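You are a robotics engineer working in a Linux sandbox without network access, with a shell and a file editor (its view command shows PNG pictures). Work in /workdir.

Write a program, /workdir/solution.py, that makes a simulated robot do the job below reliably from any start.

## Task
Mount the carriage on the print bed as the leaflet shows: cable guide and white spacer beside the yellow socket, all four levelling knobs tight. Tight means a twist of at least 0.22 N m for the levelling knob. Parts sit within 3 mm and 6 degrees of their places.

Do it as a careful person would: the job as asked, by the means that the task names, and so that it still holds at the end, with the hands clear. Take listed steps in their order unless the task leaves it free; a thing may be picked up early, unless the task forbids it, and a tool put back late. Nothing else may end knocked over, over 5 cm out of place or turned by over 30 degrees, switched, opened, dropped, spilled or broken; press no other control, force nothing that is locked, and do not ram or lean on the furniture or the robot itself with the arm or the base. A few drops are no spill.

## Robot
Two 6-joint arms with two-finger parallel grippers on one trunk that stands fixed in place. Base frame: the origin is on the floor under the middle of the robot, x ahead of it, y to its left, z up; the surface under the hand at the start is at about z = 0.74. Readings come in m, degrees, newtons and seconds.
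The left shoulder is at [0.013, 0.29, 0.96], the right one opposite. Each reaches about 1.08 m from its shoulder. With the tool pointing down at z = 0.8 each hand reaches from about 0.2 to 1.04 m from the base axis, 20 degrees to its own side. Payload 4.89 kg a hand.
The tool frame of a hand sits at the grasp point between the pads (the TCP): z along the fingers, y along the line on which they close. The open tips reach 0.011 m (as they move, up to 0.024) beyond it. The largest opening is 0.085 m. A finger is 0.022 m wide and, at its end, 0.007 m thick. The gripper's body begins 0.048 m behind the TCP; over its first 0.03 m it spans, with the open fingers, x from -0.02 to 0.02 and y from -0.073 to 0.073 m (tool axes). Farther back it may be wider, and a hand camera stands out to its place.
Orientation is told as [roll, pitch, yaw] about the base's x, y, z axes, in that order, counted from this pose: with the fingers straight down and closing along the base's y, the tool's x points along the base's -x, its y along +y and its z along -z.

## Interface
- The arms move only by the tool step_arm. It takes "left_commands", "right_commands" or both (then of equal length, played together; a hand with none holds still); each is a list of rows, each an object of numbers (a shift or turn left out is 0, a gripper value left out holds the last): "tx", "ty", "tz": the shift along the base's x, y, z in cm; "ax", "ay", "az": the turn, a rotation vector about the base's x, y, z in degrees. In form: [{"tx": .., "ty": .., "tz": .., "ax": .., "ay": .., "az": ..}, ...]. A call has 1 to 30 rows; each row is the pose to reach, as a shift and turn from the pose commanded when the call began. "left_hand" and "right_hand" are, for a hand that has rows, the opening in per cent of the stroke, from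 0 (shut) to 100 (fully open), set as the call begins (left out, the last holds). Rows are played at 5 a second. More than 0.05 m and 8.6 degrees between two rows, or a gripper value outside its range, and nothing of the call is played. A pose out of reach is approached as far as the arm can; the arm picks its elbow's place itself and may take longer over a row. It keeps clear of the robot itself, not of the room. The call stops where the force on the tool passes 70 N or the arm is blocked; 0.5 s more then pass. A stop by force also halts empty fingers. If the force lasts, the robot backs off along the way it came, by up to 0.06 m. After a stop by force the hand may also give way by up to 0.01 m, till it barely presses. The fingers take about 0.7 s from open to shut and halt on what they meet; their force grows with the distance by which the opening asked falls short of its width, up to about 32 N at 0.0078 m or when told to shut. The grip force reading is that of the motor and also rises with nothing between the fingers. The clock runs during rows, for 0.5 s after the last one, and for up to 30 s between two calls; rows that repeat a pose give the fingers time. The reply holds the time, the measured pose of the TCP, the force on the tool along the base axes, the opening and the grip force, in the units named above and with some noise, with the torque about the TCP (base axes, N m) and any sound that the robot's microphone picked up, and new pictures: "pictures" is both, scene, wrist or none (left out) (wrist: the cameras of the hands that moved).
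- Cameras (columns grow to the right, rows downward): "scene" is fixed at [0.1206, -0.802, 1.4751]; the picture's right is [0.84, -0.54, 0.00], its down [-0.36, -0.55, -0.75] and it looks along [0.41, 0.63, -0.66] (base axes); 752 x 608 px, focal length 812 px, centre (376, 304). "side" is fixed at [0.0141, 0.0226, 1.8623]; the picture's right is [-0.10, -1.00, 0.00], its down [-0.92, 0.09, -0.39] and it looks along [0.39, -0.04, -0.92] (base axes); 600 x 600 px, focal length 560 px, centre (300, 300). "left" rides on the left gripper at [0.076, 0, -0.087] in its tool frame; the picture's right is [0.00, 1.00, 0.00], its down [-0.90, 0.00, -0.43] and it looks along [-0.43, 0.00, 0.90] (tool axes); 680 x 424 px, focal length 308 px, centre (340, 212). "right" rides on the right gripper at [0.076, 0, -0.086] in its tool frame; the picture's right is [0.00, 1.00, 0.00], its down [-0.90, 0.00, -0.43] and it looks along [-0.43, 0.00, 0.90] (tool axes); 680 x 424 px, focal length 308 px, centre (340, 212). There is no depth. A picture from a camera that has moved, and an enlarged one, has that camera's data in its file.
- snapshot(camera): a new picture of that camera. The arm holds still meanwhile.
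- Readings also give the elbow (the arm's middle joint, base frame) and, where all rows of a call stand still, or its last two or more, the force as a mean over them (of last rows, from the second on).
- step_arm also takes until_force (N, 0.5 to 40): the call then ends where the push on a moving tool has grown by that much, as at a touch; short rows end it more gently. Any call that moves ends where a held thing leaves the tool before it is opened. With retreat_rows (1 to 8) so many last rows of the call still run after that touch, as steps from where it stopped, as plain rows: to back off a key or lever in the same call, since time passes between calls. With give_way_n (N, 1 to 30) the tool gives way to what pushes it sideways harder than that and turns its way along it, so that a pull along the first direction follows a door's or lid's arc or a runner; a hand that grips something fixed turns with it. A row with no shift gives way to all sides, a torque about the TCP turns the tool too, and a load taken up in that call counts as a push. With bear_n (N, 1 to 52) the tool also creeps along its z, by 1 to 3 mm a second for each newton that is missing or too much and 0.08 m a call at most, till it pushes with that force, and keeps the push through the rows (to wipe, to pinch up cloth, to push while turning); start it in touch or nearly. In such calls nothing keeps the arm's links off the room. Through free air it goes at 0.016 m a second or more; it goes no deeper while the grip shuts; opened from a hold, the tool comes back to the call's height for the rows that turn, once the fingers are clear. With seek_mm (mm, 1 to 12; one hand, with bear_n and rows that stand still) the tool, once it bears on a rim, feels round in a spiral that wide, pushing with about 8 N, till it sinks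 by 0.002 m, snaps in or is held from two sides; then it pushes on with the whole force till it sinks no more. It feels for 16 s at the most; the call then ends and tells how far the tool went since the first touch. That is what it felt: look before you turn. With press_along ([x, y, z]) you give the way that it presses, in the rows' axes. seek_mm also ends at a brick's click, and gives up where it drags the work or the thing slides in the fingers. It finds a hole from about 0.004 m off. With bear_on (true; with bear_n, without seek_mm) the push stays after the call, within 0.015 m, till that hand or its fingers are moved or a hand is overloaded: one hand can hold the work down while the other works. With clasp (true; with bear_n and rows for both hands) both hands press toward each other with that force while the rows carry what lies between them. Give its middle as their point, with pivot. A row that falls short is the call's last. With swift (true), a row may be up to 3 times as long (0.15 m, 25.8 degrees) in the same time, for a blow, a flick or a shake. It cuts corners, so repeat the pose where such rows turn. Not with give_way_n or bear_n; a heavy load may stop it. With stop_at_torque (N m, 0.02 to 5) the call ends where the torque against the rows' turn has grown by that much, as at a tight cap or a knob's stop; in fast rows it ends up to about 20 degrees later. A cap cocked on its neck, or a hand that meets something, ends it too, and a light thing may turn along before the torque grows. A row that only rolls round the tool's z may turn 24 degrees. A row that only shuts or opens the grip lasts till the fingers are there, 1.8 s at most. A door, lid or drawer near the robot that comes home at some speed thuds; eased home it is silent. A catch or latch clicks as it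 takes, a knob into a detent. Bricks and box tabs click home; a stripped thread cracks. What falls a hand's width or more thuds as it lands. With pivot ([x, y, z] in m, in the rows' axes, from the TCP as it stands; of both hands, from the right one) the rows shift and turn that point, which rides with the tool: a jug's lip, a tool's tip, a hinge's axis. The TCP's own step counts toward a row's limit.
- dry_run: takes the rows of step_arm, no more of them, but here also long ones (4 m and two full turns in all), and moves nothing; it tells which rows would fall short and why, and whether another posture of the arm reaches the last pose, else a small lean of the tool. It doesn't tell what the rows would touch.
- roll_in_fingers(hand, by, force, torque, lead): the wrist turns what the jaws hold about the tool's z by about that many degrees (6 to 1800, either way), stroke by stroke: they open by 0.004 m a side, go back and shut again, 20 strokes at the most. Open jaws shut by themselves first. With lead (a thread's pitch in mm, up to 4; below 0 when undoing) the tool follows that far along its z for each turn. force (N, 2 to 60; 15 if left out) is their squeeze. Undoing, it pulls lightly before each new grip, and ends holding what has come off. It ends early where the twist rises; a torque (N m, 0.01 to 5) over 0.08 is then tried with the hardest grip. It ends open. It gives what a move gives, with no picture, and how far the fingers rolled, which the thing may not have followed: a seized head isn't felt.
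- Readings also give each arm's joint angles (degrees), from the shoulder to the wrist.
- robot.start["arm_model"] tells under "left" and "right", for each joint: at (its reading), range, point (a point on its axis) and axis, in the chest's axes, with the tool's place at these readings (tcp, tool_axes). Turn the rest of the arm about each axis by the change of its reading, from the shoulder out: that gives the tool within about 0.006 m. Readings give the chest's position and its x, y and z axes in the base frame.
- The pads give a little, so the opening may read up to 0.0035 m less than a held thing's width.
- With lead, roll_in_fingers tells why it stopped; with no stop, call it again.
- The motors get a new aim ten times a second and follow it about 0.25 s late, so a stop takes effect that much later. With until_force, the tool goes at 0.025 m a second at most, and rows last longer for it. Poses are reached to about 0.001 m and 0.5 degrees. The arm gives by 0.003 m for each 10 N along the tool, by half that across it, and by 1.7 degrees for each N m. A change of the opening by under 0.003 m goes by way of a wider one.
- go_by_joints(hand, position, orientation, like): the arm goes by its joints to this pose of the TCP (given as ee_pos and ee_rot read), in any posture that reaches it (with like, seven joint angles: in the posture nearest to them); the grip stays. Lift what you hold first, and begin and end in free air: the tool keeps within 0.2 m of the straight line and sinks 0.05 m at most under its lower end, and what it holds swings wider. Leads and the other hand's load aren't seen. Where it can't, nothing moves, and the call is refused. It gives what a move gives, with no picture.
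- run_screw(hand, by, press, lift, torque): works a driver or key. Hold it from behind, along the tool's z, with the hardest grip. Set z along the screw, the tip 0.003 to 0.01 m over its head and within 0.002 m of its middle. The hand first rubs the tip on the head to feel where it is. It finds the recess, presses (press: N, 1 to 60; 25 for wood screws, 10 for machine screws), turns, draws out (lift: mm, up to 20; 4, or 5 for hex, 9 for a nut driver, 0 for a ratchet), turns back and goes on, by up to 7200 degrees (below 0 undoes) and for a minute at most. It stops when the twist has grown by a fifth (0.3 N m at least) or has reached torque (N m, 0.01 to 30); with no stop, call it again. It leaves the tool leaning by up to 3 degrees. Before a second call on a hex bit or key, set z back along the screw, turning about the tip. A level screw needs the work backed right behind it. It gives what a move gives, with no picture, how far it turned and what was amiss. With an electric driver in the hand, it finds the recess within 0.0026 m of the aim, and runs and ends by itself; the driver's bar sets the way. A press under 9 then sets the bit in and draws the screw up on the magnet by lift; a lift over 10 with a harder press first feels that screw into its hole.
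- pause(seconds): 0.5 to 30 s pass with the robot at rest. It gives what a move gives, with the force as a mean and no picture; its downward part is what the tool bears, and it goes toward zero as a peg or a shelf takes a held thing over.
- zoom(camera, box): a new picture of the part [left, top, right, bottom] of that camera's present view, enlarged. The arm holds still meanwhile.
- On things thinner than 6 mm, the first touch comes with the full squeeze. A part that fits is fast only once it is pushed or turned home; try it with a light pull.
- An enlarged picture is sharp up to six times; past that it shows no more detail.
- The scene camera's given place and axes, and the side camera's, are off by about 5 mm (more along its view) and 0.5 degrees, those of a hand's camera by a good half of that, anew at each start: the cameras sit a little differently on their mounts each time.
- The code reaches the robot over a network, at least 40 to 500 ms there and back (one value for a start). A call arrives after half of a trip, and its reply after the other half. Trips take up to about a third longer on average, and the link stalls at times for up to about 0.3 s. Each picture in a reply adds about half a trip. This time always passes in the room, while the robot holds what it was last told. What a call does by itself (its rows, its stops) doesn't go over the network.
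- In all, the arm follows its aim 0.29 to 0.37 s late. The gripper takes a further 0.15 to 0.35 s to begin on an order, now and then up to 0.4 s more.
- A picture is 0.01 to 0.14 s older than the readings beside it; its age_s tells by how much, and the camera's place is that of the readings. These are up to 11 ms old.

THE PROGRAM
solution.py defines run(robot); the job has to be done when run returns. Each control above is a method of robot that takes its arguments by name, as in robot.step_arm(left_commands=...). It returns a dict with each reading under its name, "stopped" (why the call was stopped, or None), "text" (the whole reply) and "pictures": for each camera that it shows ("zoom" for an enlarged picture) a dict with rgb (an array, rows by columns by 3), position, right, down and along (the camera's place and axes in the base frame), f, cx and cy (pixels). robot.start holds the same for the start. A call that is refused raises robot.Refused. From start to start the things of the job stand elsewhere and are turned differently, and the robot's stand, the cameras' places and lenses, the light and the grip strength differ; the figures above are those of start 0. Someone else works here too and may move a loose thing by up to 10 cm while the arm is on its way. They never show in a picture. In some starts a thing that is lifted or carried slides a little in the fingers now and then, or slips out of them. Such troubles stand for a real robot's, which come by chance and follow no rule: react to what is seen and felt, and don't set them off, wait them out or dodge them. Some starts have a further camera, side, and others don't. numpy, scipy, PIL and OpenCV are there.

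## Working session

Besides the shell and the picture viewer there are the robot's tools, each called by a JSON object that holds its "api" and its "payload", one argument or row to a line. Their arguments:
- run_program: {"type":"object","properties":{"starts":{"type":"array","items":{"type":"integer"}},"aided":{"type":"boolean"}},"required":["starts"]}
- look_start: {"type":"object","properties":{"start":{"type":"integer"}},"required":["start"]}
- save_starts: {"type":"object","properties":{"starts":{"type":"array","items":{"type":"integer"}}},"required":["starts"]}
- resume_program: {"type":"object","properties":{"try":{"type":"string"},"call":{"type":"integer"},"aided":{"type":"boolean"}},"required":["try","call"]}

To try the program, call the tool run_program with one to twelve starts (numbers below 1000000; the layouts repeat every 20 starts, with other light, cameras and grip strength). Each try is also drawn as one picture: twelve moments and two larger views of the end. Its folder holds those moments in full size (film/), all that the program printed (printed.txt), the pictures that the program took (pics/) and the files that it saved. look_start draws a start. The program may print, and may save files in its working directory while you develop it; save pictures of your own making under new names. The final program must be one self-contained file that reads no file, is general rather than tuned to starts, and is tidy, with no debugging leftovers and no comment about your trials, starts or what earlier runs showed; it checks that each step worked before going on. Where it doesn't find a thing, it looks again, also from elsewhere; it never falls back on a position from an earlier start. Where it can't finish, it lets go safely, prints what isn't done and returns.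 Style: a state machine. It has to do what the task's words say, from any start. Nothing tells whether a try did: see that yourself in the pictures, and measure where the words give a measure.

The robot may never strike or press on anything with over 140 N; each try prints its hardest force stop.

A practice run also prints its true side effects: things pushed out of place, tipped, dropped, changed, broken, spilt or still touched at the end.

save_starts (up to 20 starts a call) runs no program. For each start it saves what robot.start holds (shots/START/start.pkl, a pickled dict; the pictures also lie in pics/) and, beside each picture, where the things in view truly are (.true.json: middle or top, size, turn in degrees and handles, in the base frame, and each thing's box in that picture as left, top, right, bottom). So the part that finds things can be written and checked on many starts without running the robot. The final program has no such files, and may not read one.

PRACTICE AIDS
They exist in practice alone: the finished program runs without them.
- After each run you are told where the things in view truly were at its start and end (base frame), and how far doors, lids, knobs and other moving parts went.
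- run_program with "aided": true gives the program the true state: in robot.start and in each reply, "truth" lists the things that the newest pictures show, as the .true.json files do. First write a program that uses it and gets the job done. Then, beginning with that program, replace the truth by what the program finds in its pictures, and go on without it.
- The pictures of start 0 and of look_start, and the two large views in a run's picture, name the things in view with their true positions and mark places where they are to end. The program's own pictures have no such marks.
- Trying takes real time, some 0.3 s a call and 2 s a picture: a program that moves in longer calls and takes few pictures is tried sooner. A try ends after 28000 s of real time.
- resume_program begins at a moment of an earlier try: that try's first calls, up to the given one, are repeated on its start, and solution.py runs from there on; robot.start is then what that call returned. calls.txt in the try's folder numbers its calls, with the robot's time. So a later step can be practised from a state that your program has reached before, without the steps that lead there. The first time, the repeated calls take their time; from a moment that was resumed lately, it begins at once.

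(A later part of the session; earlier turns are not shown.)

```bash
cd /workdir && for s in 0 5; do echo == $s; grep "EXP\|True" runs/019_start$s/log.txt | sed 's/  */ /g; s/EXP //; s/^\[[0-9]*\] //; s/ w 0.0[0-9]*//; s/\[(//; s/)\]//; s/yaw //; s/knob //' | cut -c1-100 | awk '{printf "%s | ", $0} /stroke/{print ""} END{print ""}' | sed 's/, \[0\.[0-9]*, 0\.[0-9]*\]//g; s/stroke/\nstroke/g'; done
```

```text
== 0

stroke 2203.6 True [497. 155.8 794.9 0. 0.1 0.2] 38.8 [-0.5 -0.3 0. ] [ 0.01 -0.04 -0.07] | 
grip -173.1 [-75.0] Tz -0.01 -90.0  | -8 179.1 [-83.0] Tz 0.09 -90.0  | -8 171.2 [-90.0] Tz 0.02 -90.0  | -8 163.1 [-98.0] Tz 0.17 -90.0  | stop 133.0 [-123.0] Tz -0.29 -90.0 STOP | open 133.7 [-123.0] Tz 0.04 -90.0  | grip 133.6 [-123.0] Tz -0.01 -90.0  | stop 132.2 [-124.0] Tz -0.41 -90.0 STOP | open 132.9 [-124.0] Tz 0.03 -90.0  | grip 132.9 [-124.0] Tz 0.0 -90.0  | -5 128.8 [-127.0] Tz 0.3 -90.0  | -5 123.6 [-132.0] Tz 0.37 -90.0  | -5 118.7 [-136.0] Tz 0.42 -90.0  | open 118.1 [-137.0] Tz -0.02 -90.0  | 
stroke 2175.5 True [336.5 -5.8 794.6 101.3 -0.1 -0.1] 40.1 [0.2 0.5 0.1] [-0.07 0.05 -0.07] | 
grip 161.5 [-74.0] Tz -0.03 -90.0  | stop 118.1 [-116.0] Tz -0.3 -90.0 STOP | open 118.8 [-116.0] Tz -0.01 -90.0  | grip 118.8 [-116.0] Tz -0.06 -90.0  | stop 116.2 [-117.0] Tz -0.34 -90.0 STOP | open 116.9 [-117.0] Tz -0.02 -90.0  | grip 116.9 [-117.0] Tz -0.07 -90.0  | -5 112.2 [-117.0] Tz 0.06 -90.0  | -5 107.6 [-119.0] Tz 0.2 -90.0  | -5 102.7 [-124.0] Tz 0.31 -90.0  | open 102.5 [-124.0] Tz 0.0 -90.0  | grip 102.5 [-124.0] Tz 0.06 -90.0  | +10 111.7 [-115.0] Tz -0.13 -90.0  | +10 121.8 [-104.0] Tz -0.21 -90.0  | +10 131.8 [-95.0] Tz -0.12 -90.0  | +10 142.0 [-84.0] Tz -0.07 -90.0  | +10 151.9 [-74.0] Tz -0.02 -90.0  | +10 162.1 [-64.0] Tz -0.07 -90.0  | +10 172.0 [-54.0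] Tz -0.05 -90.0  | -10 162.3 [-64.0] Tz 0.07 -90.0  | -10 152.5 [-74.0] Tz 0.07 -90.0  | -10 142.3 [-84.0] Tz 0.11 -90.0  | -10 132.2 [-94.0] Tz 0.1 -90.0  | -10 122.3 [-104.0] Tz 0.09 -90.0  | -10 112.3 [-113.0] Tz 0.09 -90.0  | -10 102.7 [-123.0] Tz 0.23 -90.0  | 
stroke 2207.2 True [495.8 -6. 794.9 122.8 0. 0.3] 38.9 [-0.9 0.5 1.4] [ 0. -0.06 -0.13] | 
grip 127.1 [18.0] Tz -0.02 -90.0  | -8 119.2 [11.0] Tz 0.05 -90.0  | -8 111.6 [4.0] Tz 0.17 -90.0  | -8 103.5 [-4.0] Tz 0.21 -90.0  | stop 79.3 [-26.0] Tz -0.23 -90.0 STOP | open 79.9 [-26.0] Tz -0.02 -90.0  | grip 79.9 [-26.0] Tz 0.11 -90.0  | stop 78.7 [-27.0] Tz -0.26 -90.0 STOP | open 79.4 [-27.0] Tz 0.0 -90.0  | grip 79.3 [-27.0] Tz -0.07 -90.0  | -5 75.3 [-30.0] Tz 0.39 -90.0  | -5 70.2 [-35.0] Tz 0.26 -90.0  | -5 65.4 [-38.0] Tz 0.51 -90.0  | open 65.3 [-38.0] Tz 0.0 -90.0  | 
stroke 2174.4 True [334.1 153.1 795. 111.6 0.1 0.1] 38.6 [-0.8 -0.3 -0.2] [-0.01 0.04 -0.15] | 
grip 173.1 [-113.0] Tz -0.05 -90.0  | stop 149.3 [-137.0] Tz -0.09 -90.0 STOP | open 149.6 [-136.0] Tz 0.03 -90.0  | grip 149.6 [-136.0] Tz -0.01 -90.0  | stop 145.2 [-140.0] Tz -0.11 -90.0 STOP | open 145.3 [-140.0] Tz -0.02 -90.0  | grip 145.4 [-140.0] Tz 0.14 -90.0  | -5 141.1 [-144.0] Tz 0.22 -90.0  | -5 136.2 [-149.0] Tz 0.31 -90.0  | -5 131.2 [-153.0] Tz 0.32 -90.0  | open 130.5 [-153.0] Tz 0.05 -90.0  | grip 130.6 [-153.0] Tz -0.05 -90.0  | +10 140.2 [-144.0] Tz -0.2 -90.0  | +10 150.2 [-134.0] Tz -0.12 -90.0  | +10 160.3 [-124.0] Tz -0.09 -90.0  | +10 170.4 [-114.0] Tz -0.05 -90.0  | +10 -179.5 [-104.0] Tz -0.05 -90.0  | +10 -169.5 [-94.0] Tz -0.04 -90.0  | +10 -159.6 [-84.0] Tz -0.05 -90.0  | -10 -169.2 [-94.0] Tz 0.03 -90.0  | -10 -179.1 [-104.0] Tz 0.07 -90.0  | -10 170.6 [-114.0] Tz 0.05 -90.0  | -10 160.8 [-124.0] Tz 0.12 -90.0  | -10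 150.9 [-134.0] Tz 0.21 -90.0  | -10 141.3 [-143.0] Tz 0.2 -90.0  | -10 131.2 [-153.0] Tz 0.31 -90.0  | 
== 5

stroke 2202.1 True [700.1 104.7 793.7 -10.1 0. 0.1] 38.5 [1. 0.3 0.7] [ 0.04 -0.03 -0.14] | 
grip 174.9 [-84.0] Tz -0.01 -81.0  | -8 167.0 [-92.0] Tz 0.04 -81.0  | -8 159.1 [-98.0] Tz 0.1 -81.0  | -8 151.0 [-106.0] Tz 0.1 -81.0  | stop 129.9 [-126.0] Tz -0.16 -81.0 STOP | open 130.5 [-126.0] Tz -0.01 -81.0  | grip 130.5 [-126.0] Tz -0.05 -81.0  | stop 129.3 [-127.0] Tz -0.33 -81.0 STOP | open 130.0 [-127.0] Tz 0.07 -81.0  | grip 130.0 [-127.0] Tz -0.01 -81.0  | -5 125.6 [-131.0] Tz 0.34 -81.0  | -5 120.8 [-135.0] Tz 0.37 -81.0  | -5 115.8 [-140.0] Tz 0.31 -81.0  | open 115.2 [-140.0] Tz 0.02 -81.0  | 
stroke 2176.3 True [568.6 -80.2 794.9 105.2 0.2 0.3] 39.9 [-0.2 1. -0.6] [ 0.03 0.01 -0.09] | 
grip 165.3 [-132.0] Tz 0.0 -80.0  | stop 111.6 [-174.0] Tz -0.26 -80.0 STOP | open 112.3 [-174.0] Tz 0.0 -80.0  | grip 112.3 [-174.0] Tz -0.03 -80.0  | stop 110.2 [-176.0] Tz -0.27 -80.0 STOP | open 110.9 [-176.0] Tz 0.02 -80.0  | grip 110.9 [-176.0] Tz 0.0 -80.0  | -5 106.5 [-180.0] Tz 0.25 -80.0  | -5 101.5 [175.0] Tz 0.35 -81.0  | -5 96.5 [171.0] Tz 0.36 -81.0  | open 95.9 [171.0] Tz 0.03 -81.0  | grip 95.9 [171.0] Tz 0.09 -81.0  | +10 105.6 [-180.0] Tz -0.26 -80.0  | +10 115.8 [-170.0] Tz -0.17 -80.0  | +10 125.7 [-160.0] Tz -0.06 -80.0  | +10 135.9 [-150.0] Tz -0.09 -80.0  | +10 146.0 [-140.0] Tz 0.0 -80.0  | +10 155.8 [-130.0] Tz -0.07 -80.0  | +10 166.0 [-119.0] Tz -0.04 -80.0  | -10 156.1 [-129.0] Tz 0.01 -80.0  | -10 146.3 [-139.0] Tz 0.08 -80.0  | -10 136.3 [-149.0] Tz 0.03 -80.0  | -10 126.4 [-159.0] Tz 0.2 -80.0  | -10 116.3 [-169.0] Tz 0.27 -80.0  | -10 106.4 [-179.0] Tz 0.23 -80.0  | -10 96.6 [172.0] Tz 0.33 -81.0  | 
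stroke 2170.3 True [725.5 -54.9 794.7 85. -0.2 0.1] 38.7 [ 0.7 -1.3 -0.3] [-0.04 -0.02 -0.08] | 
grip 140.5 [-139.0] Tz 0.01 -81.0  | -8 132.6 [-147.0] Tz 0.1 -81.0  | -8 124.8 [-155.0] Tz 0.14 -81.0  | -8 116.8 [-162.0] Tz 0.23 -81.0  | stop 76.2 [-180.0] Tz -0.35 -81.0 STOP | open 76.9 [-179.0] Tz -0.03 -81.0  | grip 76.8 [-179.0] Tz -0.02 -81.0  | stop 75.8 [-180.0] Tz -0.41 -81.0 STOP | open 76.5 [-180.0] Tz -0.01 -81.0  | grip 76.4 [-180.0] Tz -0.22 -81.0  | -5 72.4 [177.0] Tz 0.42 -81.0  | -5 67.1 [172.0] Tz 0.39 -81.0  | -5 62.3 [168.0] Tz 0.38 -81.0  | open 62.1 [168.0] Tz -0.02 -81.0  | 
stroke 2175.3 True [540.9 77.3 795.3 22.7 0. -0.2] 39.6 [2.4 0.7 0.8] [ 0.07 0.01 -0.07] | 
grip 179.4 [178.0] Tz -0.01 -81.0  | stop 150.7 [150.0] Tz -0.2 -81.0 STOP | open 150.8 [150.0] Tz -0.02 -81.0  | grip 150.8 [150.0] Tz 0.0 -81.0  | stop 148.9 [148.0] Tz -0.3 -81.0 STOP | open 149.1 [148.0] Tz -0.01 -81.0  | grip 149.1 [148.0] Tz 0.03 -81.0  | -5 144.8 [144.0] Tz 0.34 -81.0  | -5 139.5 [144.0] Tz 0.22 -81.0  | -5 134.5 [143.0] Tz 0.16 -81.0  | open 134.5 [143.0] Tz -0.04 -81.0  | grip 134.5 [143.0] Tz -0.01 -81.0  | +10 144.0 [153.0] Tz -0.14 -81.0  | +10 154.1 [163.0] Tz -0.09 -81.0  | +10 164.1 [173.0] Tz -0.05 -81.0  | +10 174.3 [-177.0] Tz -0.03 -81.0  | +10 -175.9 [-167.0] Tz 0.0 -81.0  | +10 -166.0 [-157.0] Tz -0.02 -81.0  | +10 -155.8 [-147.0] Tz -0.02 -81.0  | -10 -165.6 [-157.0] Tz -0.02 -81.0  | -10 -175.7 [-167.0] Tz -0.02 -81.0  | -10 174.4 [-177.0] Tz 0.06 -81.0  | -10 164.4 [174.0] Tz 0.06 -81.0  | -10 154.7 [164.0] Tz 0.13 -81.0  | -10 144.4 [158.0] Tz 0.14 -81.0  | -10 134.8 [149.0] Tz 0.2 -81.0  | 
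```

```bash
cd /workdir; ls; ls dev src; wc -l src/*.py; cat dev/build.py
```

```text
dev
pics
runs
shots
solution.py
src
start0
dev:
base.py
build.py
core0.py
devlog.py
exp007.py
exp012.py
exp019.py
fit1.py
lay.py
lib.py
mont.py
runv.py
sub.py
survey.py
t1.py
t10.py
t11.py
t2.py
t3.py
t4.py
t5.py
t6.py
t7.py
t8.py
t9.py
truth.py
util.py

src:
a_geometry.py
b_vision.py
c_hand.py
d_scene.py
e_job.py
  280 src/a_geometry.py
  289 src/b_vision.py
  181 src/c_hand.py
  289 src/d_scene.py
  453 src/e_job.py
 1492 total
"""build.py dev|final [extra file replacing d_job]"""
import sys,glob,re
mode=sys.argv[1]; fs=sorted(glob.glob('/workdir/src/[a-z]_*.py'))
extra=[a for a in sys.argv[2:]]
src=''.join(open(f).read() for f in fs)
if mode=='final':
    src=''.join(l for l in src.splitlines(True) if not l.rstrip().endswith('#D'))
else:
    src+='\n\n'+open('/workdir/dev/devlog.py').read()+''.join('\n\n'+open(e).read() for e in extra)
open('/workdir/solution.py','w').write(src); compile(src,'solution.py','exec'); print(len(src.splitlines()),'lines')
```

```bash
cd /workdir; cat src/a_geometry.py src/b_vision.py
```

```text
"""Mount the carriage on the print bed as the leaflet shows.

Lengths are in mm and angles in degrees; the robot's own units are met in Hand and View only.
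A frame is a 4 x 4 matrix. A stance is [x, y, z, yaw, pitch, roll] of a hand's grasp point; its yaw
is not wrapped, so it also tells how the wrist is wound. At a stance with all angles zero the fingers
point down, close along y, and the camera stands out toward -x.
"""
import heapq
from dataclasses import dataclass, replace
from enum import Enum, auto
from functools import lru_cache
from itertools import product
from typing import Callable

import cv2
import numpy as np
from numpy.linalg import inv, norm
from scipy.linalg import block_diag
from scipy.optimize import least_squares
from scipy.spatial.transform import Rotation


class Trouble(Exception):
    """Something did not go as planned."""


# ---------------------------------------------------------------- frames and solids

UP = np.array([0.0, 0.0, 1.0])


def frame_at(x=0.0, y=0.0, z=0.0, yaw=0.0, pitch=0.0, roll=0.0):
    frame = np.eye(4)
    frame[:3, :3] = Rotation.from_euler("ZYX", [yaw, pitch, roll], degrees=True).as_matrix()
    frame[:3, 3] = x, y, z
    return frame


def stance_of(frame):
    return np.r_[frame[:3, 3], Rotation.from_matrix(frame[:3, :3]).as_euler("ZYX", degrees=True)]


def yaw_of(frame):
    return np.degrees(np.arctan2(frame[1, 0], frame[0, 0]))


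def tilt_of(frame):
    return np.degrees(np.arccos(np.clip(frame[2, 2], -1, 1)))


def apply(frame, points):
    return np.asarray(points, float) @ frame[:3, :3].T + frame[:3, 3]


def nudged(frame, step):
    """The frame shifted by step[:3] and turned about its origin by the rotation vector step[3:]."""
    moved = frame.copy()
    moved[:3, :3] = Rotation.from_rotvec(step[3:], degrees=True).as_matrix() @ frame[:3, :3]
    moved[:3, 3] += step[:3]
    return moved


def shifted(stance, shift):
    return stance + np.r_[shift, 0, 0, 0]


def raised(stance, height):
    return shifted(stance, height * UP)


def on_sight(eye, point, height):
    """Where the line from the eye through the point is at this height."""
    return eye + (point - eye) * (height - eye[2]) / (point[2] - eye[2])


def wrap(angle, period=360.0):
    return (angle + period / 2) % period - period / 2


def heading(yaw):
    return np.array([np.cos(np.radians(yaw)), np.sin(np.radians(yaw)), 0.0])


@dataclass(frozen=True)
class Prism:
    """An upright box with rounded corners; with a wall, only a rim of that thickness."""
    x: float
    y: float
    half_x: float
    half_y: float
    low: float
    high: float
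    radius: float = 0.5
    wall: float = 0.0

    def side_distance(self, points):
        dx = abs(points[..., 0] - self.x) - self.half_x + self.radius
        dy = abs(points[..., 1] - self.y) - self.half_y + self.radius
        return np.hypot(np.maximum(dx, 0), np.maximum(dy, 0)) + np.minimum(np.maximum(dx, dy), 0) - self.radius

    def distance(self, points):
        side = self.side_distance(points)
        if self.wall:
            side = abs(side + self.wall / 2) - self.wall / 2
        up = np.maximum(self.low - points[..., 2], points[..., 2] - self.high)
        return np.hypot(np.maximum(side, 0), np.maximum(up, 0)) + np.minimum(np.maximum(side, up), 0)

    def outline(self, spacing):
        """Points round the outline at height zero, and their outward normals."""
        signs = [(1, 1), (-1, 1), (-1, -1), (1, -1)]
        corners = np.array([(self.x + a * (self.half_x - self.radius), self.y + b * (self.half_y - self.radius), 0)
                            for a, b in signs])
        centres, angles = [], []
        for quarter, (corner, following) in enumerate(zip(corners, np.roll(corners, -1, axis=0))):
            for share in evenly(max(1, round(np.pi / 2 * self.radius / spacing))):
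                centres.append(corner)
                angles.append(90 * (quarter + share))
            for share in evenly(round(norm(following - corner) / spacing)):
                centres.append(corner + share * (following - corner))
                angles.append(90 * (quarter + 1))
        normals = np.array([heading(angle) for angle in angles])
        return np.array(centres) + self.radius * normals, normals


def evenly(count):
    return (np.arange(count) + 0.5) / max(count, 1)


def disc(x, y, radius, low, high):
    return Prism(x, y, radius, radius, low, high, radius)


@dataclass(frozen=True)
class Shape:
    """Prisms with bevelled rims, and the upper mouths (x, y, z, radius) of the holes through them."""
    prisms: tuple
    holes: tuple = ()
    bevel: float = 0.0

    def distance(self, points):
        return np.min([prism.distance(points) for prism in self.prisms], axis=0)

    @property
    def height(self):
        return max(prism.high for prism in self.prisms)

    @property
    @lru_cache(maxsize=None)
    def skin(self):
        """Points all over the sides, closer together on small prisms."""
        points = []
        for prism in self.prisms:
            spacing = max(3.0, min(prism.half_x, prism.half_y) / 2)
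            levels = np.linspace(prism.low, prism.high, 2 + int((prism.high - prism.low) / (4 * spacing)))
            points += [prism.outline(spacing)[0] + z * UP for z in levels]
        return np.vstack(points)

    @property
    def span(self):
        return norm(self.skin[:, :2], axis=1).max()

    def edges(self, eye):
        """Points and directions along the rims, the holes and the contours as seen from the eye."""
        spacing = 0.6 + self.span / 60
        points, directions = [], []
        for prism in self.prisms:
            rim, normals = prism.outline(spacing)
            for z, inward in ((prism.low, 1), (prism.high, -1)):
                free = self.distance(rim + 0.5 * normals + (z + 0.5 * inward) * UP) > 0
                points.append((rim + z * UP + self.bevel * (inward * UP - normals))[free])
                directions.append(np.cross(UP, normals[free]))
            facing = np.sum((eye - rim) * normals, axis=1) > 0
            levels = prism.low + (prism.high - prism.low) * evenly(round((prism.high - prism.low) / spacing))
            for i in np.flatnonzero(facing != np.roll(facing, 1)):
                points.append((rim[i] + rim[i - 1]) / 2 + levels[:, None] * UP)
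                directions.append(np.tile(UP, (len(levels), 1)))
        for x, y, z, radius in self.holes:
            rim, normals = disc(x, y, radius, z, z).outline(0.6)
            points.append(rim + z * UP)
            directions.append(np.cross(UP, normals))
        return np.vstack(points), np.vstack(directions)


@dataclass(eq=False)
class Thing:
    shape: Shape
    frame: np.ndarray

    @property
    def place(self):
        return self.frame[:3, 3]

    @property
    def middle(self):
        return apply(self.frame, UP * self.shape.height / 2)

    @property
    def skin(self):
        return apply(self.frame, self.shape.skin)

    def distance(self, points):
        return self.shape.distance(apply(inv(self.frame), points))

    def at(self, frame):
        return replace(self, frame=frame)


class Obstacles:
    def __init__(self, things):
        self.things = things
        self.skin = np.vstack([thing.skin for thing in things])

    def gap(self, *movers):
        """The least distance from any of the movers to any obstacle."""
        skin = np.vstack([mover.skin for mover in movers])
        return min(*(mover.distance(self.skin).min() for mover in movers),
                   *(thing.distance(skin).min() for thing in self.things))


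def hidden(points, eye, things):
    """Which points do the things hide from the eye?"""
    ranges = norm(eye - points, axis=1)
    gone, covered = np.full(len(points), 0.5), np.zeros(len(points), bool)
    for _ in range(30):
        going = ~covered & (gone < ranges)
        sights = points[going] + (gone / ranges)[going, None] * (eye - points[going])
        room = np.min([thing.distance(sights) + 1.2 * thing.shape.bevel for thing in things], axis=0)
        covered[going] = room < -0.15
        gone[going] += np.maximum(room, np.minimum(0.5 * gone[going], 2.5))
    return covered


# ---------------------------------------------------------------- the things of the job

TABLE_GUESS = 740.0
BED_THICKNESS = 7.0
TRAY_FLOOR = 4.0
LINE_HALF, LINE_HEIGHT = 105.37, 0.8      # the white line printed round the bed
STUD_TOP = 35.7
STUDS = ((-80, 80), (80, 80), (80, -80), (-80, -80))      # the first is beside the socket
SOCKET = Prism(-49, 102, 9, 6, 0, 8)
CARRIAGE_SEAT, KNOB_SEAT = 18.0, 22.0
THREAD_PITCH, THREAD_LENGTH = 0.8, 4.8
WHEELS = tuple(product((-30, 30), (-45, 45)))
LEAFLET_HALF, LEAFLET_SLOPE = 210.0, 63.0

BED = Shape((Prism(0, 0, 110, 110, -BED_THICKNESS, 0), SOCKET, *(disc(x, y, 2.5, 0, STUD_TOP) for x, y in STUDS)))
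TABLE = Shape((Prism(700, 0, 600, 900, -100, 0),))
TRAY = Shape((Prism(0, 0, 125, 125, 0, 12, radius=14, wall=4.5), Prism(0, 0, 122, 122, 0, TRAY_FLOOR, 11)), bevel=0.8)
# With a margin all round; its x runs up the slope.
LEAFLET = Shape((Prism(152, 0, 155, LEAFLET_HALF + 9, -6, 9), Prism(200, 0, 100, LEAFLET_HALF + 9, -150, 0)))
GUIDE = Shape((Prism(0, 0.5, 12, 11.5, 0, 3, 2.5), Prism(0, 23, 12, 11, 0, 3),
               Prism(-8.5, 24, 3.5, 10, 0, 15, 1), Prism(8.5, 24, 3.5, 10, 0, 15, 1)), ((0, 0, 3, 2.9),))
WHITE_SPACER = Shape((disc(0, 0, 7.9, 0, 15),), ((0, 0, 15, 3.1),), 0.15)
ORANGE_SPACER = Shape((disc(0, 0, 7.9, 0, 18),), ((0, 0, 18, 3.1),), 0.15)
KNOB = Shape((disc(0, 0, 19.7, 3.8, 15), disc(0, 0, 9, 0, 3.8)), ((0, 0, 15, 3.4),))
CARRIAGE = Shape((Prism(0, -80, 93, 13, 0, 4, 6), Prism(0, 80, 93, 13, 0, 4, 6), Prism(0, 0, 44, 67, 0, 4),
                  Prism(0, 0, 10, 21, 4, 22, 1), *(disc(x, y, 12, 7, 13) for x, y in WHEELS)),
                 tuple((x, y, 4, 3.1) for x, y in STUDS))

FINGER_HALF = 11.0


def finger_length(opening):
    """How far the tips reach beyond the grasp point."""
    return float(np.interp(opening, [17, 30, 47, 65, 85], [24.2, 23.5, 21.2, 17.2, 10.8]))


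@lru_cache(maxsize=None)
def fingers(opening):
    inner, tip = opening / 2, -finger_length(opening)
    return Shape(tuple(prism for side in (-1, 1) for prism in (
        Prism(0, side * (inner + 3.5), FINGER_HALF, 3.5, tip, tip + 38),
        Prism(0, side * (inner + 12), 9, 4.5, tip + 16, tip + 38),
        Prism(0, side * (inner + 17), 19.5, 15, tip + 38, 60))))


# Palm, gripper body, camera and wrist.
HAND_BODY = Shape((Prism(0, 0, 20, 70, 48, 90, 10), disc(0, 0, 45, 66, 160),
                   Prism(-72, 0, 34, 25, 72, 135, 5), disc(0, 0, 62, 160, 300)))


# ---------------------------------------------------------------- pictures

def camera_frame(picture):
    frame = np.eye(4)
    frame[:3, :3] = np.column_stack([picture[axis] for axis in ("right", "down", "along")])
    frame[:3, 3] = 1000 * np.asarray(picture["position"])
    return frame


class View:
    """A hand camera's picture, with the hand's frame at that moment."""

    def __init__(self, picture, stated_mount, mount_error, opening):
        self.rgb = np.asarray(picture["rgb"], np.float32)
        self.focal, self.centre = picture["f"], np.array([picture["cx"], picture["cy"]])
        self.stated = camera_frame(picture)
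        self.hand = self.stated @ inv(stated_mount)
        self.fingers = Thing(fingers(round(opening)), self.hand)
        self.fields = {}
        self.remount(mount_error)

    def remount(self, mount_error):
        self.camera = self.stated @ nudged(np.eye(4), mount_error)
        self.eye = self.camera[:3, 3]

    def project(self, points):
        seen = (points - self.eye) @ self.camera[:3, :3]
        return seen[..., :2] / np.maximum(seen[..., 2:], 1.0) * self.focal + self.centre

    def shows(self, points):
        pixels = self.project(points)
        return np.all((pixels > 2) & (pixels < np.array(self.rgb.shape[1::-1]) - 2), axis=-1)

    def tinted(self, tint, behind=()):
        """The tint of each pixel; NaN on the hand and on the things given."""
        image = tint(*np.moveaxis(np.log(cv2.GaussianBlur(self.rgb, (0, 0), 0.7) + 8), 2, 0))
        covered = np.zeros(image.shape, np.uint8)
        for thing in (self.fingers, Thing(Shape(HAND_BODY.prisms[:1]), self.hand), *behind):
            for prism in thing.shape.prisms:
                pixels = self.project(apply(thing.frame, Shape((prism,)).skin))
                cv2.fillConvexPoly(covered, cv2.convexHull(np.clip(pixels, -3e4, 3e4).astype(np.int32)), 1)
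        return np.where(cv2.dilate(covered, np.ones((7, 7), np.uint8)), np.float32("nan"), image)

    def edge_field(self, blur, tint=None):
        """Edges, of all colours or of one tint, in double-angle form: about one long whatever their contrast."""
        blur = round(blur, 1)
        if (blur, tint) not in self.fields:
            image = np.log(self.rgb + 12)
            image = cv2.GaussianBlur(0.2 * tint(*np.moveaxis(image, 2, 0)) if tint else image, (0, 0), blur)
            gx, gy = (np.atleast_3d(cv2.Sobel(image, -1, *order)) * blur / 8 for order in ((1, 0), (0, 1)))
            xx, yy, xy = (gx * gx).sum(2), (gy * gy).sum(2), (gx * gy).sum(2)
            level = 3.7 * cv2.GaussianBlur(xx + yy, (0, 0), 2.5 * blur) + 0.05 ** 2
            self.fields[blur, tint] = np.dstack([(xx - yy) / level, 2 * xy / level]).astype(np.float32)
        return self.fields[blur, tint]


def read(image, pixels, outside=np.nan):
    """The image's values at a two-dimensional array of pixel positions."""
    return cv2.remap(image, (pixels - 0.5).astype(np.float32), None, cv2.INTER_LINEAR, borderValue=(outside,) * 4)


# ---------------------------------------------------------------- finding things by their colours

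@dataclass(frozen=True, eq=False)
class Pattern:
    """Pairs of points, of which the first has more of the tint than the second."""
    tint: Callable
    pairs: np.ndarray
    yaws: tuple
    cell: float
    enough: float


def pairs_across(prism, inside, outside, spacing):
    """Pairs over a prism's outline; inside and outside each give a distance from it and a height."""
    rim, normals = prism.outline(spacing)
    return np.stack([rim - inside[0] * normals + inside[1] * UP, rim + outside[0] * normals + outside[1] * UP], axis=1)


def leaflet_pairs():
    front = [((7, y, 14), (-8, y, 0)) for y in np.linspace(-200, 200, 20)]
    rise = np.tan(np.radians(LEAFLET_SLOPE))
    ends = [((z / rise, side * (LEAFLET_HALF - 5), z), (z / rise, side * (LEAFLET_HALF + 9), z))
            for side in (-1, 1) for z in (14, 28, 42, 56)]
    return np.array(front + ends)


def carriage_pairs():
    pairs = [pairs_across(Prism(0, 0, 10, 21, 0, 0), (4, 22), (12, 4), 14)]
    for x, y in WHEELS:
        ring = disc(x, y, 9, 0, 0)
        pairs += [pairs_across(ring, (0, 13), (-5.5, 13), 14), pairs_across(ring, (0, 13), (8, 4), 14)]
    bars = [((x, y * 55, 4), (x, y * 80, 4)) for x in (-85, -65, 65, 85) for y in (-1, 1)]
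    return np.vstack([*pairs, bars])


def dark(red, green, blue):
    return -green / 0.5


def warm(red, green, blue):
    return np.maximum(red - np.maximum(green, np.percentile(green, 75) - 0.8), 0.2) / 0.35


def bluish(red, green, blue):
    return np.clip((blue - red - 0.35) / 0.4, 0, 1)


def pale(red, green, blue):
    white = np.minimum(red, blue)
    return np.maximum(white, np.percentile(white, 75)) / 0.35


def not_wood(red, green, blue):
    return (blue - red) / 0.2


BED_PATTERN = Pattern(dark, pairs_across(BED.prisms[0], (11, 0), (7, -3), 22), tuple(range(0, 90, 3)), 3, 0.8)
TRAY_PATTERN = Pattern(not_wood, pairs_across(TRAY.prisms[0], (4, 11), (6, 6), 22), tuple(range(0, 90, 2)), 2.5, 0.7)
LEAFLET_PATTERN = Pattern(not_wood, leaflet_pairs(), tuple(range(-40, 41, 2)), 4, 0.75)
CARRIAGE_PATTERN = Pattern(dark, carriage_pairs(), tuple(range(0, 180, 3)), 3, 0.6)
GUIDE_PATTERN = Pattern(bluish, pairs_across(Prism(0, 0, 12, 22.5, 0, 0, 5), (4, 3), (7, 6), 7), tuple(range(0, 180, 10)), 2, 0.65)
WHITE_PATTERN = Pattern(pale, pairs_across(WHITE_SPACER.prisms[0], (2.5, 15), (11, 8), 4), (0,), 1, 0.72)
ORANGE_PATTERN = Pattern(warm, pairs_across(ORANGE_SPACER.prisms[0], (2.5, 13), (11, 9), 4), (0,), 1, 0.7)
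KNOB_PATTERN = Pattern(warm, pairs_across(KNOB.prisms[0], (4, 15), (8, 12), 8), (0,), 2, 0.7)


def search(view, pattern, centre, half, behind=()):
    """Frames at the centre's height where the pattern matches, each with its score, the best first."""
    image = view.tinted(pattern.tint, behind)
    radius = norm(pattern.pairs[..., :2], axis=-1).max()
    cells, pad = int(half / pattern.cell), int(radius / pattern.cell) + 1
    line = np.arange(-cells - pad, cells + pad + 1) * pattern.cell
    grid = np.stack([*np.meshgrid(line, line, indexing="ij"), np.zeros((len(line),) * 2)], axis=-1) + centre
    planes = {z: read(image, view.project(grid + z * UP)) for z in np.unique(pattern.pairs[..., 2])}
    size = 2 * cells + 1
    scores = np.zeros((len(pattern.yaws), size, size), np.float32)
    for score, yaw in zip(scores, pattern.yaws):
        corners = np.rint(apply(frame_at(yaw=yaw), pattern.pairs)[..., :2] / pattern.cell).astype(int) + pad
        for corner, heights in zip(corners, pattern.pairs[..., 2]):
            more, less = (planes[z][i:i + size, j:j + size] for (i, j), z in zip(corner, heights))
            score += np.fmin(np.fmax(more - less, 0), 1) / len(pattern.pairs)
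    found = []
    best = scores.max(axis=0)
    grid = grid[pad:-pad, pad:-pad]
    while best.max() >= pattern.enough and len(found) < 12:
        peak = np.unravel_index(best.argmax(), best.shape)
        near = norm(grid - grid[peak], axis=-1) < radius
        weights = np.maximum(scores[:, near] - (best[peak] - 0.1), 0)
        yaws = np.array(pattern.yaws, float)
        close = abs(yaws - yaws[scores[(..., *peak)].argmax()]) < 25
        weights[~close] = 0
        place = np.average(grid[near], axis=0, weights=weights.sum(axis=0))
        found.append((frame_at(*place, np.average(yaws, weights=weights.sum(axis=1))), float(best[peak])))
        best[near] = 0
    return found


# ---------------------------------------------------------------- measuring things by their edges

def refine(view, thing, spread, axes=np.eye(3), others=(), coarsest=2.0, tint=None):
    """Slide a thing's edges onto those in the picture; gives the thing and how well they agree, 0 to 1.

    spread: how far it may be off, in shifts along and turns about the axes; zero holds that fixed.
    """
    spread = np.asarray(spread, float)
    basis = (block_diag(axes, axes) * spread)[:, spread > 0]
    count = basis.shape[1]
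    moves = np.array(list(product((0, -1, 1), repeat=count)))
    offset, agreement = np.zeros(count), 0.0
    pixels_per_mm = view.focal / norm(thing.middle - view.eye)
    for step in coarsest / 2 ** np.arange(round(np.log2(coarsest * 8)) + 1):
        frame = nudged(thing.frame, basis @ offset)
        own, directions = thing.shape.edges(apply(inv(frame), view.eye))
        points = apply(frame, own)
        visible = view.shows(points) & ~hidden(points, view.eye, [thing.at(frame), view.fingers, *others])
        if visible.sum() < 25:
            return thing, 0.0
        own, directions = own[visible], directions[visible]
        field = view.edge_field(max(1.0, 0.7 * max(step, 0.25) * pixels_per_mm), tint)
        for _ in range(5):
            frame = nudged(thing.frame, basis @ offset)
            pixels = view.project(apply(frame, own))
            along = view.project(apply(frame, own + 0.1 * directions)) - pixels
            angle = np.arctan2(along[:, 0], -along[:, 1])
            slopes = np.stack([view.project(apply(nudged(frame, 0.01 * column), own)) - pixels
                               for column in basis.T], axis=-1) / 0.01
            across = np.cos(angle)[:, None] * slopes[:, 0] + np.sin(angle)[:, None] * slopes[:, 1]
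            stiffness = across.T @ across / len(own) / (step * pixels_per_mm) ** 2 + 2 * np.eye(count)
            values, vectors = np.linalg.eigh(stiffness)
            trials = moves @ (0.7 * vectors / np.sqrt(values)).T
            seen = read(field, pixels + np.einsum("pij,tj->tpi", slopes, trials), 0.0)
            scores = np.minimum(seen[..., 0] * np.cos(2 * angle) + seen[..., 1] * np.sin(2 * angle), 1).mean(axis=1)
            best = np.argmax(scores - 0.01 * np.sum((offset + trials) ** 2, axis=1))
            offset, agreement = offset + trials[best], float(scores[best])
            if best == 0:
                break
    return thing.at(nudged(thing.frame, basis @ offset)), agreement


# ---------------------------------------------------------------- measuring the bed by its white line

LINE_NORMALS = np.repeat([heading(90 * side) for side in range(4)], 60, axis=0)
LINE_POINTS = (LINE_HALF * LINE_NORMALS + LINE_HEIGHT * UP
               + np.tile(np.linspace(-97, 97, 60), 4)[:, None] * np.cross(UP, LINE_NORMALS))


def firmness(index):
    """How many of these points of the line fix the bed in its less well fixed direction."""
    return int(np.count_nonzero(LINE_NORMALS[index, :2].round(), axis=0).min())


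def trace_line(view, bed, span, others=()):
    """Which points of the line are seen within the span of where they should be, and at which pixels."""
    points, normals = apply(bed, LINE_POINTS), LINE_NORMALS @ bed[:3, :3].T
    reach = round(10 * span)
    offsets = np.arange(-reach - 70, reach + 26) / 10
    red = cv2.GaussianBlur(view.rgb[..., 0], (0, 0), 0.7)
    profiles = read(red, view.project(points[:, None] + offsets[:, None] * normals[:, None]))
    windows = np.lib.stride_tricks.sliding_window_view(profiles, 96, axis=1)
    # The line is dark on both sides. A wide span takes in the bed's bright edge too, which has the line inside it.
    inner = windows[..., :50].max(axis=-1) if span > 3 else windows[..., 48:51].min(axis=-1)
    flanks = np.maximum(inner, windows[..., 90:93].min(axis=-1))
    contrast = np.nan_to_num((windows[..., 70] - flanks) / (flanks + 15), nan=-1)
    ranking = np.minimum(contrast, 0.6) - offsets[70:-25] / 50 if span > 3 else contrast
    best = (np.arange(len(points)), ranking.argmax(axis=1))
    good = (contrast[best] > 0.25) & (best[1] > 1) & (best[1] < 2 * reach - 1)
    good &= ~hidden(points, view.eye, [view.fingers, *others])
    core = np.nan_to_num(windows[best][:, 55:86])
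    weights = np.maximum(core - (core.max(axis=1) + np.nan_to_num(flanks[best]))[:, None] / 2, 0) + 1e-6
    offset = offsets[best[1] + 70] + weights @ np.arange(-15, 16) / 10 / weights.sum(axis=1)
    return np.flatnonzero(good), view.project(points + offset[:, None] * normals)[good]


def line_misses(view, bed, traced):
    """How far, in mm as seen, the traced points lie beside the line."""
    index, pixels = traced
    points = apply(bed, LINE_POINTS[index])
    expected = view.project(points)
    along = view.project(apply(bed, LINE_POINTS[index] + np.cross(UP, LINE_NORMALS[index]))) - expected
    miss = pixels - expected
    across = (miss[:, 0] * along[:, 1] - miss[:, 1] * along[:, 0]) / norm(along, axis=1)
    return across * norm(points - view.eye, axis=1) / view.focal


def fit_bed(view, bed, others=(), spans=(15, 6, 3, 1.5), sink=0.0):
    """The bed's frame, and the points of the line that agree with it."""
    spread = np.array([spans[0], spans[0], sink, 0, 0, spans[0] / 2])
    step = np.zeros(6)
    for span in spans:
        traced = trace_line(view, nudged(bed, step * spread), span, others)
        step = least_squares(lambda s: np.r_[line_misses(view, nudged(bed, s * spread), traced), 0.2 * s], step,
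                             loss="soft_l1" if span > 4 else "cauchy", f_scale=0.3).x
    bed = nudged(bed, step * spread)
    return bed, traced[0][abs(line_misses(view, bed, traced)) < 0.4]


def calibrate(views, bed):
    """The bed's frame and the camera's mount error that explain all views, or None if they disagree."""
    traces = [trace_line(view, fit_bed(view, bed, spans=(15, 6, 4), sink=10)[0], 3) for view in views]

    def frame(values):
        return nudged(bed, np.r_[values[:3], 0, 0, values[3]])

    def misses(values):
        for view in views:
            view.remount(values[4:])
        return [line_misses(view, frame(values), traced) for view, traced in zip(views, traces)]

    values = np.zeros(10)
    for loss, scale in (("soft_l1", 0.7), ("cauchy", 0.2)):
        values = least_squares(lambda v: np.concatenate([*misses(v), 0.02 * v]), values, loss=loss, f_scale=scale).x
        misses(values)
        traces = [trace_line(view, frame(values), 2) for view in views]
    agreeing = sum(np.sum(abs(miss) < 0.3) >= 50 for miss in misses(values))
    log('calib', stance_of(frame(values)), values[4:], [int(np.sum(abs(m) < 0.3)) for m in misses(values)])  #D
    return (frame(values), values[4:]) if agreeing >= len(views) - 1 else None


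def turned_to_socket(view, bed):
    """The bed's frame turned by quarters till the yellow socket is in its place, or None if that is not seen."""
    patch = np.array([[(SOCKET.x + x, SOCKET.y + y, SOCKET.high) for x in (-5, 0, 5)] for y in (-3, 0)])
    image = view.tinted(lambda red, green, blue: (red + green) / 2 - blue)
    frames = [bed @ frame_at(yaw=90 * quarter) for quarter in range(4)]
    yellow = [np.nan_to_num(read(image, view.project(apply(frame, patch)))).mean() for frame in frames]
    log('socket', np.array(yellow))  #D
    return frames[int(np.argmax(yellow))] if max(yellow) > max(0.5, sorted(yellow)[-2] + 0.3) else None
```

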